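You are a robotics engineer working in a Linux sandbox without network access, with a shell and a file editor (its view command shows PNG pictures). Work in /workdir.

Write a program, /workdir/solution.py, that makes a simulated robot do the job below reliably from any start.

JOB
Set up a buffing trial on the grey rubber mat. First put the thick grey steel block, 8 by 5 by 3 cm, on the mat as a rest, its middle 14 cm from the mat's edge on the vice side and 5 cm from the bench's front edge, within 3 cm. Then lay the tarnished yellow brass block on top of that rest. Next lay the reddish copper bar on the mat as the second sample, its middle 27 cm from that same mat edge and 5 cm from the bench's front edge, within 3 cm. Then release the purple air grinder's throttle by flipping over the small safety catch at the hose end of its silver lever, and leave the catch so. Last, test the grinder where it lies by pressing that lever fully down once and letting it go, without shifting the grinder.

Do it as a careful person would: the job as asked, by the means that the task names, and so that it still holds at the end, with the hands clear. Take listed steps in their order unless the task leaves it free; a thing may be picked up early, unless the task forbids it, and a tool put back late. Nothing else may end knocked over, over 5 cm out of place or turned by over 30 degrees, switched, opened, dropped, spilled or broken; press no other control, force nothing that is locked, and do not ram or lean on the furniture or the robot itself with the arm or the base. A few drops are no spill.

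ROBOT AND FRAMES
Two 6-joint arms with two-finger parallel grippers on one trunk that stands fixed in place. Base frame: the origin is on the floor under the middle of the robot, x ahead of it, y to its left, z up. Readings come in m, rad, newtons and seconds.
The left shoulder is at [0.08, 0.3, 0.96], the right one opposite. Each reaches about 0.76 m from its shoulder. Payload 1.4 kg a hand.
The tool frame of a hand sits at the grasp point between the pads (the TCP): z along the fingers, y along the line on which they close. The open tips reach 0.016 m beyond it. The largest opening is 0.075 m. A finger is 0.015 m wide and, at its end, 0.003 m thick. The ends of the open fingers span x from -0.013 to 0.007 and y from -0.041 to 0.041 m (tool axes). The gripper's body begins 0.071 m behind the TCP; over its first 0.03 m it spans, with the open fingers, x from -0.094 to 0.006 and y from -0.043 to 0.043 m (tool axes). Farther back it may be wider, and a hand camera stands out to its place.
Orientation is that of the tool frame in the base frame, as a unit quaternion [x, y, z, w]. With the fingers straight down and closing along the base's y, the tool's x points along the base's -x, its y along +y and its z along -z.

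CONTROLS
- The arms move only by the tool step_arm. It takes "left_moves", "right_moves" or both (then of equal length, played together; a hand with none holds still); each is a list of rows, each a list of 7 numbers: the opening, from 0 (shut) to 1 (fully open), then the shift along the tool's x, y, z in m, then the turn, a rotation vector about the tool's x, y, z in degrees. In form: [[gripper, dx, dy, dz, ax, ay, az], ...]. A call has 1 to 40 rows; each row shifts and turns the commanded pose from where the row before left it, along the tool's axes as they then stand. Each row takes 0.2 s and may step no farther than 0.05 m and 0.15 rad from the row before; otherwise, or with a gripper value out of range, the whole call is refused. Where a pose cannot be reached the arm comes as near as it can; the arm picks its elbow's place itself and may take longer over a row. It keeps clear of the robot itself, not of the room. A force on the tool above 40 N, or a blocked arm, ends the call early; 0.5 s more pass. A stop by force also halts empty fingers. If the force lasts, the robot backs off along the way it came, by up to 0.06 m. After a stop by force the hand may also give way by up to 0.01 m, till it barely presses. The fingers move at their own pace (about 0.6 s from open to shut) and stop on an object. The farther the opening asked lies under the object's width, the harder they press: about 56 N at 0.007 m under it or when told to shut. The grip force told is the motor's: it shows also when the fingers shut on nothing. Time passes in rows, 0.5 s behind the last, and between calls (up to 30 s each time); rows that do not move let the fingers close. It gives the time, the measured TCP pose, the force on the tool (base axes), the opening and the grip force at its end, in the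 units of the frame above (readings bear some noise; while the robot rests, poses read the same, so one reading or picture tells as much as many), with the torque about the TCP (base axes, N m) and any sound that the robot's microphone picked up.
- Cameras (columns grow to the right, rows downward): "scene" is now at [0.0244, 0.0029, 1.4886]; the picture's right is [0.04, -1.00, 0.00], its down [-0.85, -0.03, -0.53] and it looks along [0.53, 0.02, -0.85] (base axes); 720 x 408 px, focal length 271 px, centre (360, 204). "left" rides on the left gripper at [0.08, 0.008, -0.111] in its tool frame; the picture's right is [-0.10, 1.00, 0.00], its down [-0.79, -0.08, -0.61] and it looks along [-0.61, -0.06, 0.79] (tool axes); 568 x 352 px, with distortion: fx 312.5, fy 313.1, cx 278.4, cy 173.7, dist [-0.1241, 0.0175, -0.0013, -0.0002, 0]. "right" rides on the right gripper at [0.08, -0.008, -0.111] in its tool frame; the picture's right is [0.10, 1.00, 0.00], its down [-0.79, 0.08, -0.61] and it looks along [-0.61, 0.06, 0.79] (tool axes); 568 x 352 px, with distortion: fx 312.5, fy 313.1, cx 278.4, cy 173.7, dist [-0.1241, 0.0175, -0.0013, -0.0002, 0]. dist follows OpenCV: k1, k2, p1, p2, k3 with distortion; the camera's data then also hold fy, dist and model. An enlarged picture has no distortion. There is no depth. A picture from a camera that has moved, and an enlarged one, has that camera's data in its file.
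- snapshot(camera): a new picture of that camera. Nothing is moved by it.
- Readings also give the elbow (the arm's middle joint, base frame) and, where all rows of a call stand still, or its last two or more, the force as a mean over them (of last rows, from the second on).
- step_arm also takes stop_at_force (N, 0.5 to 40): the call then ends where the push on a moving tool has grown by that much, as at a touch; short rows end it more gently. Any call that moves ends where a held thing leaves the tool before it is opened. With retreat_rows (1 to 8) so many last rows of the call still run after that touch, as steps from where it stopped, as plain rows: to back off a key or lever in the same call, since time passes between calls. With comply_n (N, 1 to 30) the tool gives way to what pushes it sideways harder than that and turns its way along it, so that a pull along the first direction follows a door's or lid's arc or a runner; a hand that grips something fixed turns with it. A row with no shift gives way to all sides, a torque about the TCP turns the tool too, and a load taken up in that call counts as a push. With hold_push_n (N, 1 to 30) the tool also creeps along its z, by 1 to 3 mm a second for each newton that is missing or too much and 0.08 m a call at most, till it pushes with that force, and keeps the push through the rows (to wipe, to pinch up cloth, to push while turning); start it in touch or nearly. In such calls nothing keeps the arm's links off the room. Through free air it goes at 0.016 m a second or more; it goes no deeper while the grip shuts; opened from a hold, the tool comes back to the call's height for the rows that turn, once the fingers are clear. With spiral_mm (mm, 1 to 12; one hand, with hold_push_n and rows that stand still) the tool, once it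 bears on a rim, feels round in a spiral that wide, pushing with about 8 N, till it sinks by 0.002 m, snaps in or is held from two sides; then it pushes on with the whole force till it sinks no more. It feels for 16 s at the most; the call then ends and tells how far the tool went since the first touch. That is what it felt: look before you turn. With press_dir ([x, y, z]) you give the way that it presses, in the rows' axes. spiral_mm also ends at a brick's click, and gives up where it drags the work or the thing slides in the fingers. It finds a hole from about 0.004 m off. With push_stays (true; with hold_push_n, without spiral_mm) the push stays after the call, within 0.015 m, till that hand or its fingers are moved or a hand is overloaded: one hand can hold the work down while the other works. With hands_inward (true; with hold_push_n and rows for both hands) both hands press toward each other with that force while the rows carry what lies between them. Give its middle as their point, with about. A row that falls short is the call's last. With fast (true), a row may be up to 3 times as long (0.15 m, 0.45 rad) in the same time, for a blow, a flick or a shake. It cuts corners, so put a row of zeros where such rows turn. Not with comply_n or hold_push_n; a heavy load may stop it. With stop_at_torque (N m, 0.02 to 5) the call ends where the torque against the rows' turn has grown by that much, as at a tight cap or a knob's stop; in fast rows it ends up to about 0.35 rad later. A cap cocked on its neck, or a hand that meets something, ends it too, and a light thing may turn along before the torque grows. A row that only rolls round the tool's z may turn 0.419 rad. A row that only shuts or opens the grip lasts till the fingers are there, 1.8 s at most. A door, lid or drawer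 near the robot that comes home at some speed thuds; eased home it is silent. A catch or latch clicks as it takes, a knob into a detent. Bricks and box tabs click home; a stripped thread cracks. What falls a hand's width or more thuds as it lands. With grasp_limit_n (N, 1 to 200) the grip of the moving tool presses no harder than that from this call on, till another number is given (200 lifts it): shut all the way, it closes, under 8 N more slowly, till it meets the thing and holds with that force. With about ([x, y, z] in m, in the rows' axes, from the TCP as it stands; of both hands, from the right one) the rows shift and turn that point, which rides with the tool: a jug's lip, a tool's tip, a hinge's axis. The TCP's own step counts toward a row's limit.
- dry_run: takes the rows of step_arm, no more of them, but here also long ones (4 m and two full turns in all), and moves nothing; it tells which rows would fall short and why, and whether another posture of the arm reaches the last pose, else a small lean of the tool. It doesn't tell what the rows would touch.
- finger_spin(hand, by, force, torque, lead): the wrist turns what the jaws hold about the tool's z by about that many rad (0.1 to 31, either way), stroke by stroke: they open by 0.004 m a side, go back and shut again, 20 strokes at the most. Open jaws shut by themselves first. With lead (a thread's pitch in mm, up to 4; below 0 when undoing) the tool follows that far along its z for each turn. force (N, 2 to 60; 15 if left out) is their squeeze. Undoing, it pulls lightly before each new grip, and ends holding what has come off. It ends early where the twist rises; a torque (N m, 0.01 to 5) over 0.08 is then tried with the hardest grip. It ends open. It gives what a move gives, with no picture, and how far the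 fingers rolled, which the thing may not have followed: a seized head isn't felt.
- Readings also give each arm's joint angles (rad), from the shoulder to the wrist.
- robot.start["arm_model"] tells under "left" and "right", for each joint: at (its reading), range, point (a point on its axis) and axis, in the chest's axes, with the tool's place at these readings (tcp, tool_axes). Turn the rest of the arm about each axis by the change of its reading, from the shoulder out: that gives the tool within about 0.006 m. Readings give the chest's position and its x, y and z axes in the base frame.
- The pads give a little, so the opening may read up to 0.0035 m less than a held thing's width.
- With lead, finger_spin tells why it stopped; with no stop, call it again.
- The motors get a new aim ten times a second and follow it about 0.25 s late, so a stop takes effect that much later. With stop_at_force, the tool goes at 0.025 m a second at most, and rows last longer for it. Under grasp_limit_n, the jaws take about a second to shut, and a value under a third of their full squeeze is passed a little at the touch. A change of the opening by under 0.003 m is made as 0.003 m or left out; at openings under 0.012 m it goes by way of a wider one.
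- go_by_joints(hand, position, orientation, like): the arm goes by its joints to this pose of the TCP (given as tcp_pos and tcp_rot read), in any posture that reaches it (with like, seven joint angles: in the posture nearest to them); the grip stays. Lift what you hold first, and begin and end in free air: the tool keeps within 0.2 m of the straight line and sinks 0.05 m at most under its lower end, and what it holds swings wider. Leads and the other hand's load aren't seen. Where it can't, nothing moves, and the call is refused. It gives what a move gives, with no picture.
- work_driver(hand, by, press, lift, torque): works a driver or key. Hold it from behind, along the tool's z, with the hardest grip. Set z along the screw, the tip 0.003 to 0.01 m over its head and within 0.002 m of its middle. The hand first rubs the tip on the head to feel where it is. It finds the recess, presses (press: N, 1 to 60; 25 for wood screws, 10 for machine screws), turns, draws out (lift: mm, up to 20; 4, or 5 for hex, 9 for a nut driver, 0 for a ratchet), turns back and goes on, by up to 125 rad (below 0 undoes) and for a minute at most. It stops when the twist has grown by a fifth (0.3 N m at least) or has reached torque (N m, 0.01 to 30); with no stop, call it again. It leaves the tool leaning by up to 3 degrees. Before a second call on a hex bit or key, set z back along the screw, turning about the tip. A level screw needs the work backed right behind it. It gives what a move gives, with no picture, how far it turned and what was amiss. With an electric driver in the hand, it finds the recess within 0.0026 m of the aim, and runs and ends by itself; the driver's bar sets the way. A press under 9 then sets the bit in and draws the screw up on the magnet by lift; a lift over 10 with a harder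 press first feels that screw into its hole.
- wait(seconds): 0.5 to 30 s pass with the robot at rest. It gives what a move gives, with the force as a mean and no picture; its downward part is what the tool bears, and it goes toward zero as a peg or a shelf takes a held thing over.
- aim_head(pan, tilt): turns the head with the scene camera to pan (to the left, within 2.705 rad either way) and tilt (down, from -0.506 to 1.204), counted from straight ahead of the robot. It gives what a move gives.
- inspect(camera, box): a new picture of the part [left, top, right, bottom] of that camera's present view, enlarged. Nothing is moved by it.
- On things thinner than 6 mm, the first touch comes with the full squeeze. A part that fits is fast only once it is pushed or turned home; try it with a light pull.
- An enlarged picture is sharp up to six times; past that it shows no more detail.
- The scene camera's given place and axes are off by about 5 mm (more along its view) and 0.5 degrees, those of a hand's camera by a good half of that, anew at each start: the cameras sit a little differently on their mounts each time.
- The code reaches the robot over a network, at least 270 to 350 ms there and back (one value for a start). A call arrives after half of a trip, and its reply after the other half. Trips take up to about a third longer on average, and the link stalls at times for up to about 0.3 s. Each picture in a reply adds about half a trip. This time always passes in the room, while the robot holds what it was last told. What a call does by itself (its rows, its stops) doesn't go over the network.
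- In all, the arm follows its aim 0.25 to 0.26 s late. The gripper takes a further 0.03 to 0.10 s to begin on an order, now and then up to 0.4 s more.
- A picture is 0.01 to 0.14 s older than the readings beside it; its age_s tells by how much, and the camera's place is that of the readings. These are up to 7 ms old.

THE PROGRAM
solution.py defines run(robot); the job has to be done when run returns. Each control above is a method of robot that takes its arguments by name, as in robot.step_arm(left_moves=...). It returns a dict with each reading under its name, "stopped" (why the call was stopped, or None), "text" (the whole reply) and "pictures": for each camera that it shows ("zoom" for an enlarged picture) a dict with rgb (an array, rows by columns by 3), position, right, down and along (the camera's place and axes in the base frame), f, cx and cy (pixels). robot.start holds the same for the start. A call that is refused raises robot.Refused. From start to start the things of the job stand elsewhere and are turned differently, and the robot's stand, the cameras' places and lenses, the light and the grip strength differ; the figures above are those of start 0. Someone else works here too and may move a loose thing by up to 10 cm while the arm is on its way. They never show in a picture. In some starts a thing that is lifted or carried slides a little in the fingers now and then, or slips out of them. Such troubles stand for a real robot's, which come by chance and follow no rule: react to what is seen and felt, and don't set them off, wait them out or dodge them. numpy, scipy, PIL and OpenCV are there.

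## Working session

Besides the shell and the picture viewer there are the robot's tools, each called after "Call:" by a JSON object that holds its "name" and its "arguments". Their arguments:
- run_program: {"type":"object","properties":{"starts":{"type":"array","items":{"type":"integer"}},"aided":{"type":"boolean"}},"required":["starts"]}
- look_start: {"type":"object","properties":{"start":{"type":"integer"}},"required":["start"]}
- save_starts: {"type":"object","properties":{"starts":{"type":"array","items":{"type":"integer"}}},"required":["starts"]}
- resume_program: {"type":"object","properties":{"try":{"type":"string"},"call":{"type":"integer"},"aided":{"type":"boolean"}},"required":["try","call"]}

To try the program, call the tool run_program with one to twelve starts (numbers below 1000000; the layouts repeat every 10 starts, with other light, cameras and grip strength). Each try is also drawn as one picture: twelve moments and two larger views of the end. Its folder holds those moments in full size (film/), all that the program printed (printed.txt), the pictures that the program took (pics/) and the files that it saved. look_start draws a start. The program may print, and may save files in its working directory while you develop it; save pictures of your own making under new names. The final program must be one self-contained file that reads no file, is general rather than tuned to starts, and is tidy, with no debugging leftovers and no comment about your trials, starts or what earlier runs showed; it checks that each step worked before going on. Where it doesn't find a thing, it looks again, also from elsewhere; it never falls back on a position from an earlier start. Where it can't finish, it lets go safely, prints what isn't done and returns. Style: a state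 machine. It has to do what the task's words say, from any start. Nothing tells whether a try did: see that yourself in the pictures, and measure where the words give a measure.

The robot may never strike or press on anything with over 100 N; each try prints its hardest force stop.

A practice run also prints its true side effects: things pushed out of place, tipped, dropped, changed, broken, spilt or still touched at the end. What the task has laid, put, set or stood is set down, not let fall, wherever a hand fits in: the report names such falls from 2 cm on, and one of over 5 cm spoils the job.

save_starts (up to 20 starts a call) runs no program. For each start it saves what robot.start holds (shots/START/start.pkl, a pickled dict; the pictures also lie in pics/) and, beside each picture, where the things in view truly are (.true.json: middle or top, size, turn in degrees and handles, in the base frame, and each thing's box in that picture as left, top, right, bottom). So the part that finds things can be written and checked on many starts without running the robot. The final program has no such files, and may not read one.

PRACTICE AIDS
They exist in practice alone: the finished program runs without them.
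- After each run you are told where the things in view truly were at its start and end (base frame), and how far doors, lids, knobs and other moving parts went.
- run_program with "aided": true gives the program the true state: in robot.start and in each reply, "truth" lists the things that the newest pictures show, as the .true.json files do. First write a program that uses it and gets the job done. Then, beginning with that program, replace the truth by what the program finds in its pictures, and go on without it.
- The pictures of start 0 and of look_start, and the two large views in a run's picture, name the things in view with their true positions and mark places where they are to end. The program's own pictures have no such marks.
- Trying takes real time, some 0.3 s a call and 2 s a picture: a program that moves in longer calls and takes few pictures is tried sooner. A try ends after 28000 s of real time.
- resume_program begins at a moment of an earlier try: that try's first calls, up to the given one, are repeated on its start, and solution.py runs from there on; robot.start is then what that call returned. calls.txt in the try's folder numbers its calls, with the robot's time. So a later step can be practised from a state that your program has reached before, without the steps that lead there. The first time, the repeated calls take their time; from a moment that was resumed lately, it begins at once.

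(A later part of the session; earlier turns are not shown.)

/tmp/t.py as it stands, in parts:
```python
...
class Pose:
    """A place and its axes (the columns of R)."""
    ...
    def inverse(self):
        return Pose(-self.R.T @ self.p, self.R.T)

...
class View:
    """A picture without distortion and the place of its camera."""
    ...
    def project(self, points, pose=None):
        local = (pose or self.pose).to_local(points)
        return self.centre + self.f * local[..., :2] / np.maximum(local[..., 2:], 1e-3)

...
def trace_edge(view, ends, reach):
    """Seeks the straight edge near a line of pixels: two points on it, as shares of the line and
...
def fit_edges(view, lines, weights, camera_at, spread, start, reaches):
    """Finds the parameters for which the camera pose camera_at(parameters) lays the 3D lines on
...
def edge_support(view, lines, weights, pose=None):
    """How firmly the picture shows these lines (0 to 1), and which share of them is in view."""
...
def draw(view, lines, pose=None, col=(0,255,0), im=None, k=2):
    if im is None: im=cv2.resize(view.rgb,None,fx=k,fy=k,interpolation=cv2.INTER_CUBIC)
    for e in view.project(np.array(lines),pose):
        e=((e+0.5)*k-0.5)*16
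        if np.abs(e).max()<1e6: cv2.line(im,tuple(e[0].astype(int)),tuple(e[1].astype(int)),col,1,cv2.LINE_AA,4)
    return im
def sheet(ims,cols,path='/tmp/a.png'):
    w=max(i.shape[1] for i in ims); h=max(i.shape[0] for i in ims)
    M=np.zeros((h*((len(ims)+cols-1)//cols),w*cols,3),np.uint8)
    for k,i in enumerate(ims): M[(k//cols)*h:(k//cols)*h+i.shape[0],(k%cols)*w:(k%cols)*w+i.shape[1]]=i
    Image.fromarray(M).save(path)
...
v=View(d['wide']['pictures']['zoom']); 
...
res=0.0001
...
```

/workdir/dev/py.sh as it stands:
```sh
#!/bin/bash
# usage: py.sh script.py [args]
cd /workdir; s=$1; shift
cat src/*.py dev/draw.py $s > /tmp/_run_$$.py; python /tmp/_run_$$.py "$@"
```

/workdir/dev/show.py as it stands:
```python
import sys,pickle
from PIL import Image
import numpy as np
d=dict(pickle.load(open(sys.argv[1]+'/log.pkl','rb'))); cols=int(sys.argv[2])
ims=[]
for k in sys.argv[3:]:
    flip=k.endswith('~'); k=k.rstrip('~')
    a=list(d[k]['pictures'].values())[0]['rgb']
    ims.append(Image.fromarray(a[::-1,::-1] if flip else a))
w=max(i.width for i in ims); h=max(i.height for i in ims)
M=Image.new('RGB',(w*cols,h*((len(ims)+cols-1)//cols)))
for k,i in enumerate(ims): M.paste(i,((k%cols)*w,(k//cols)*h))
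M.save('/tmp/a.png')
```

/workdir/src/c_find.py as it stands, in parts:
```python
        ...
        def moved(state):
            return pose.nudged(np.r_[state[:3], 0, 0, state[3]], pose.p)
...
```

View /tmp/a.png

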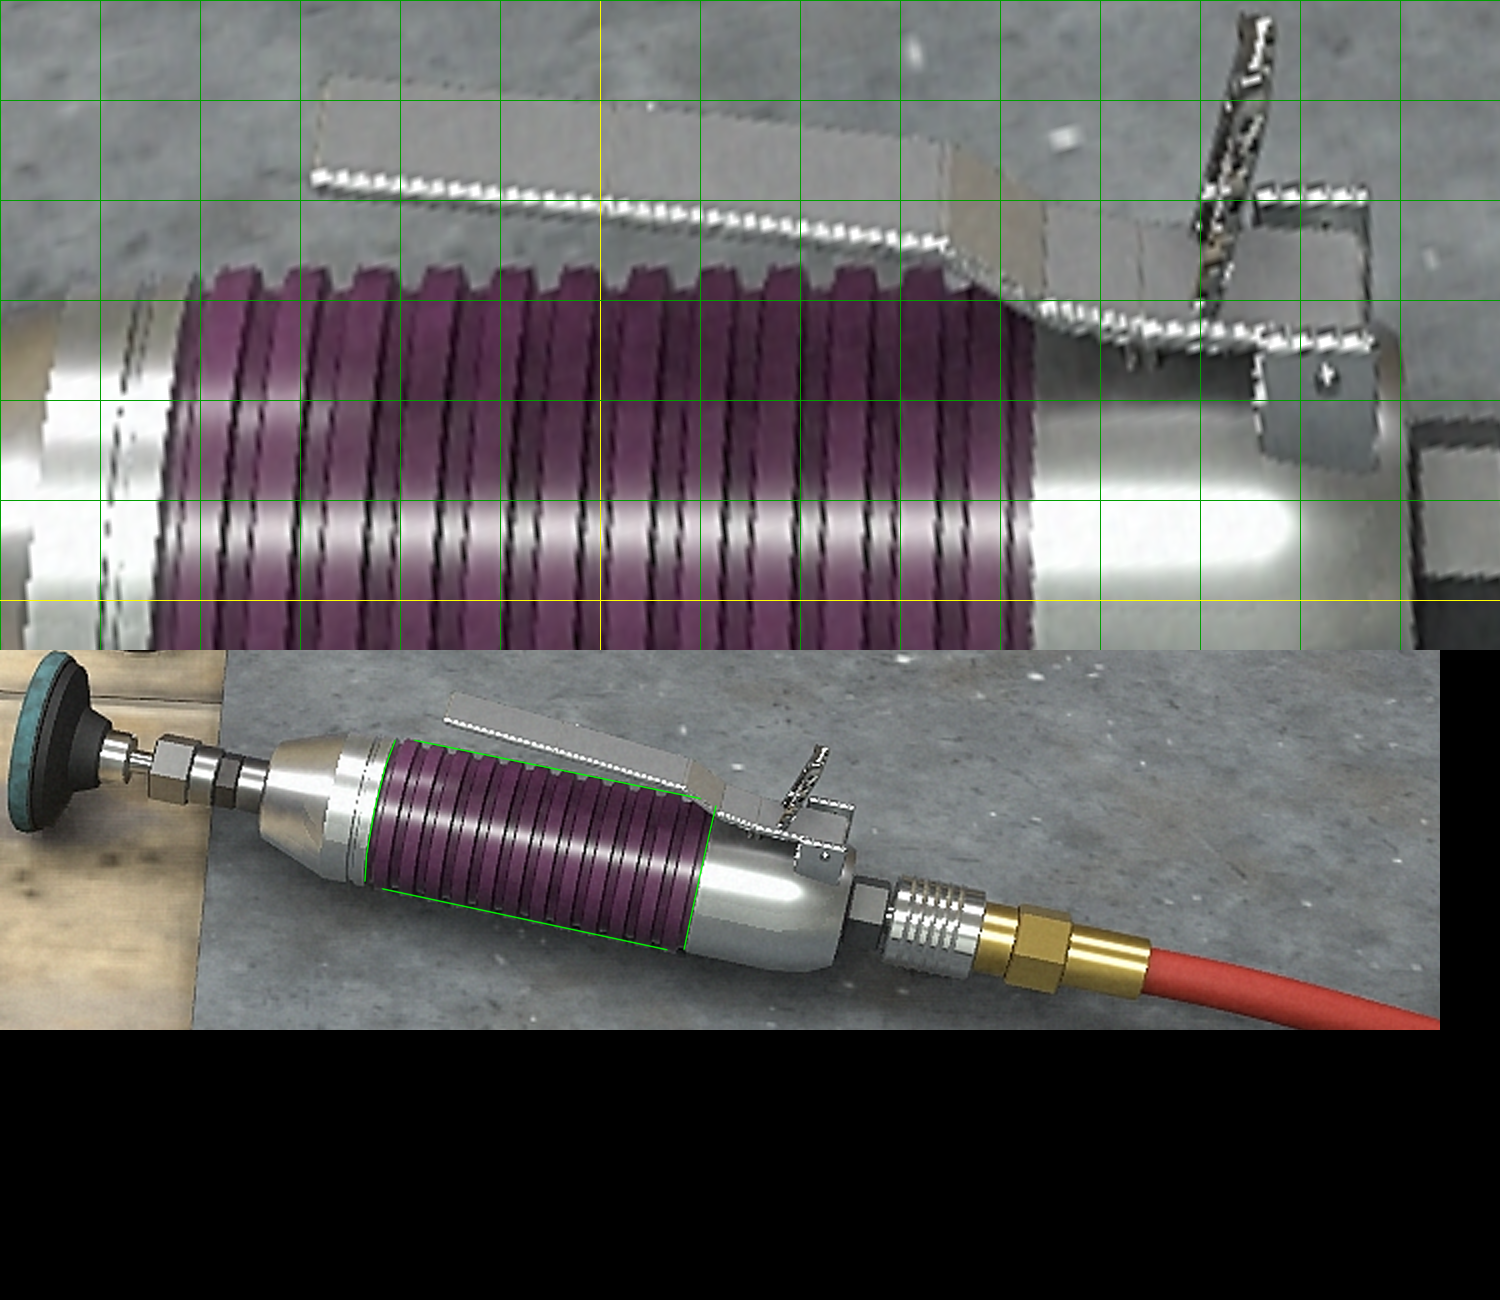

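```bash
cd /workdir; python dev/show.py runs/005_start5 3 L1z~ L2z~ L3z~ L4z~ R1z~ R3z~; python -c "
import pickle
d=dict(pickle.load(open('runs/005_start5/log.pkl','rb'))); print(list(d)); z=d['L1z']; print({k:(v if k!='rgb' else v.shape) for k,v in z['pictures']['zoom'].items()}); print([k for k in z]); print(d['L1r']['text'])"
```

```text
['start', 'scene', 'vice', 'blocks', 'wide', 'grinder', 'L1r', 'L1', 'L1z', 'L2r', 'L2', 'L2z', 'L3r', 'L3', 'L3z', 'vice2', 'L4r', 'L4', 'L4z', 'R1r', 'R1', 'R1z', 'R2r', 'R2', 'R2z', 'grinder2', 'R3r', 'R3', 'R3z', 'R3zz', 'grinder3']
{'position': array([0.3534, 0.167 , 1.0548]), 'right': array([0.4223, 0.9054, 0.0427]), 'down': array([ 0.3296, -0.1972,  0.9233]), 'along': array([ 0.8444, -0.3758, -0.3817]), 'f': 262.7, 'cx': 276.6, 'cy': 171.7, 'age_s': 0.114, 'rgb': (351, 568, 3)}
['stopped', 'text', '0.84 times; it has an f, cx and cy of its own', 'truth', 'pictures']
clock: 10.8
left_tcp_pos: [0.4675, 0.1169, 0.9979]
left_tcp_rot: [0.169, 0.951, -0.048, 0.253]
left_ft_force: [-7.8, 2.9, -4.1]
left_ft_torque: [0.01, 0.04, 0.03]
left_width: 0.075
left_finger_force: 0.1
left_joint angles: [0.428, 0.365, 0.0, 1.36, 0.897, 1.604, 0.068]
left_elbow: [0.1639, 0.253, 1.2071]
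right_tcp_pos: [0.3027, -0.3496, 1.0027]
right_tcp_rot: [0.001, 0.991, -0.003, 0.131]
right_ft_force: [2.3, 1.5, -0.1]
right_ft_torque: [-0.06, -0.02, -0.04]
right_width: 0.075
right_finger_force: 0.0
right_joint angles: [-0.199, -0.164, 0.0, 1.871, 1.175, 1.525, -0.192]
right_elbow: [0.037, -0.2951, 1.22]
left joints allow a turn about the tool's z of: [2.094, -1.92]
chest position: [-0.0, -0.0, 0.9601]
chest axes: [[1.0, 0.0, 0.0], [0.0, 1.0, 0.0], [0.0, 0.0, 1.0]]
head pan, tilt: [0.099, 0.798]
```

View /tmp/a.png

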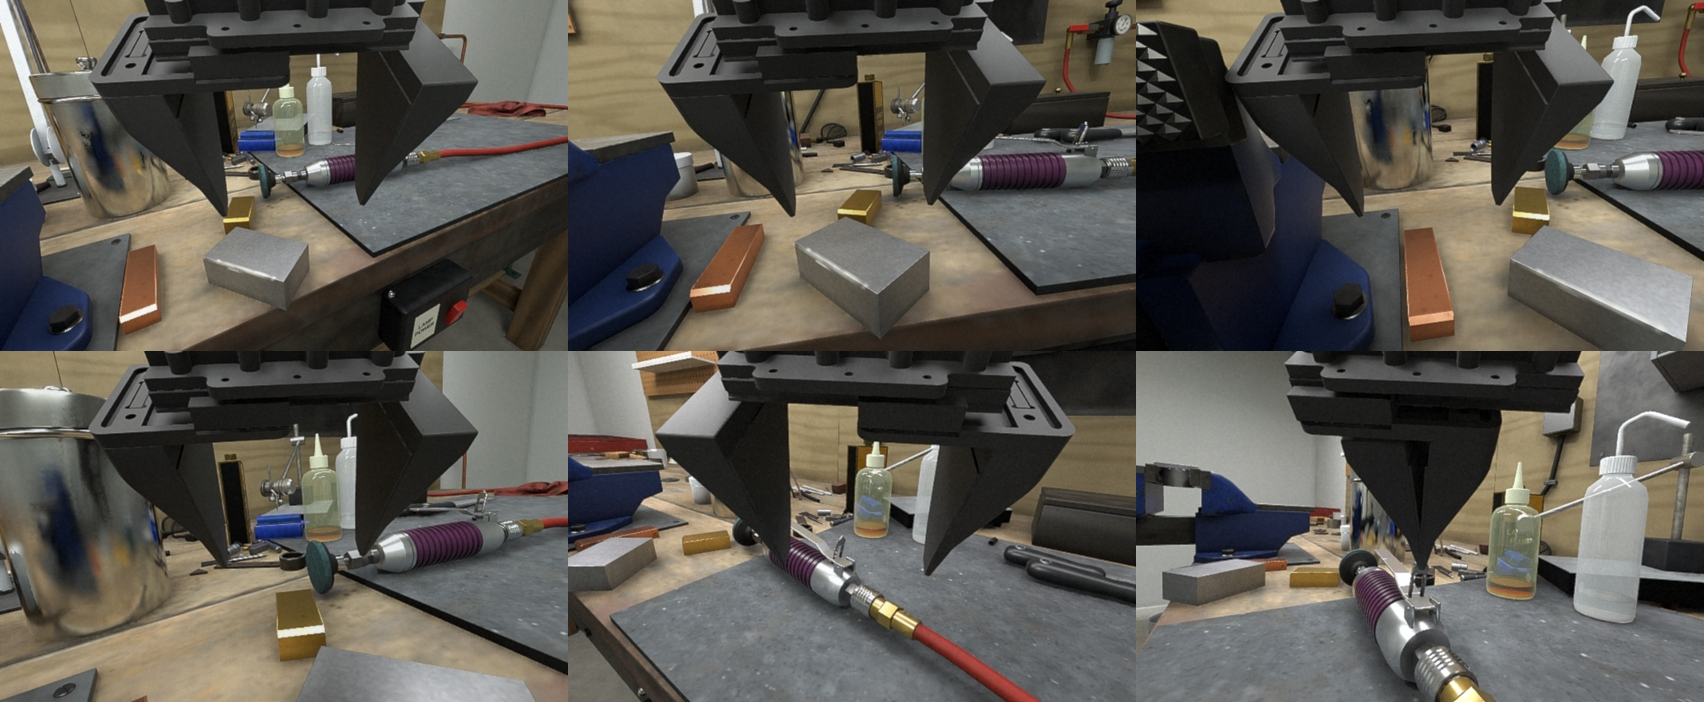

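```bash
cd /workdir; cat > /tmp/x.py <<'EOF'
def undist(p):
    K=np.array([[p['f'],0,p['cx']-.5],[0,p['fy'],p['cy']-.5],[0,0,1]]); K2=K.copy(); K2[1,1]=K2[0,0]
    q=dict(p); q['rgb']=cv2.undistort(p['rgb'],K,np.array(p['dist']),None,K2); return q
def finger_outline(w):
    L=[]
    for s in (-1,1):
        L+=[[(0.006,s*(w/2+0.0032),0.011),(0.006,s*(w/2+0.007),-0.015)],[(-0.0055,s*w/2,0.011),(-0.037,s*w/2,-0.024)]]
    return np.array(L)
ims=[];res={'left':[],'right':[]}; offs={'left':[],'right':[]}
for k in range(20):
    st=pickle.load(open(f'shots/{k}/start.pkl','rb'))
    for side in ('left','right'):
        v=View(undist(st['pictures'][side])); tcp=Pose(np.array(st[side+'_tcp_pos']),Rotation.from_quat(st[side+'_tcp_rot']).as_matrix())
        cam=tcp.inverse()@v.pose; L=finger_outline(st[side+'_width'])
        m=fit_edges(v,L,np.ones(4),lambda s:cam.moved(s),np.full(3,0.004),np.zeros(3),(14,6,3,2))
        f,_=edge_support(v,L,np.ones(4),cam.moved(m))
        o=[]
        for l in L:
            e=v.project(l,cam.moved(m)); t=trace_edge(v,e,3); o+=list(((t[1]-e)@t[2]))
        res[side].append(np.r_[m*1000,f]); offs[side].append(o)
        if k<4: ims.append(draw(v,L,cam.moved(m),k=2)[170:480,320:800][::-1,::-1])
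for s in res:
    r=np.array(res[s]); print(s,'\n',r.round(1).T); print(np.median(r,0),r.std(0),np.median(offs[s],0),np.std(offs[s],0))
sheet(ims,4)
EOF
dev/py.sh /tmp/x.py
```

```text
left 
 [[-1.3 -0.2  4.6  3.5 -0.   0.4  0.9  4.8  1.4 -0.  -2.3 -0.7  2.7  0.  -0.  -2.6  1.3  1.3  3.8 -2.1]
 [-2.3  2.4 -1.4  3.6  3.4  2.3 -1.9 -0.4 -1.  -0.6 -0.   1.5  1.9 -0.7 -0.5 -2.5 -3.  -1.3 -1.8 -1.8]
 [ 4.1 -5.7  8.2 -3.1 -8.  -1.5 -2.6 -6.3 -4.8 -0.7 -2.2  1.4 -5.2 -4.3 -2.3  2.1 -4.6 -6.3  0.9 -1.7]
 [ 0.8  0.6  0.8  0.8  0.6  0.9  0.8  0.6  0.8  0.9  0.8  0.9  0.8  0.8  0.7  0.9  0.8  0.7  0.4  0.8]]
[ 0.2022 -0.6634 -2.444   0.8151] [2.1406 1.9553 3.8582 0.1287] [-0.5   0.5  -0.5   0.    0.5  -0.5   0.5  -0.75] [0.5309 0.5761 0.65   0.4867 0.5585 1.1413 0.7822 1.1054]
right 
 [[ 4.6  1.8 -0.8 -2.5  0.2  1.6  3.3  0.1  4.   1.6 -1.4 -2.4  0.6  8.2  0.4 -0.1  2.4  2.   3.1  3.5]
 [-0.7  0.3  2.7 -0.8  3.  -1.8  1.2 -2.3 -1.1  2.2  1.3  1.5  1.4 -3.   4.2  2.3  0.2 -1.5 -2.3  0.9]
 [ 6.2 -4.2 -5.7  1.8 -5.   6.7  3.4 -2.2  3.3 -3.6 -0.1  1.9 10.5  3.  -2.1 -4.3  4.4  5.5 -0.2 -3.4]
 [ 0.8  0.9  0.9  0.9  0.9  0.8  0.8  1.   0.7  0.9  1.   0.9  0.5  0.8  1.   1.   0.8  0.8  0.9  0.9]]
[1.63   0.5723 0.8546 0.9148] [2.5049 1.949  4.4518 0.1128] [-0.5   0.5  -1.    0.5   0.5   0.    0.75 -1.  ] [0.4023 0.9354 0.4815 0.4717 0.4023 1.3647 0.4873 0.8352]
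```

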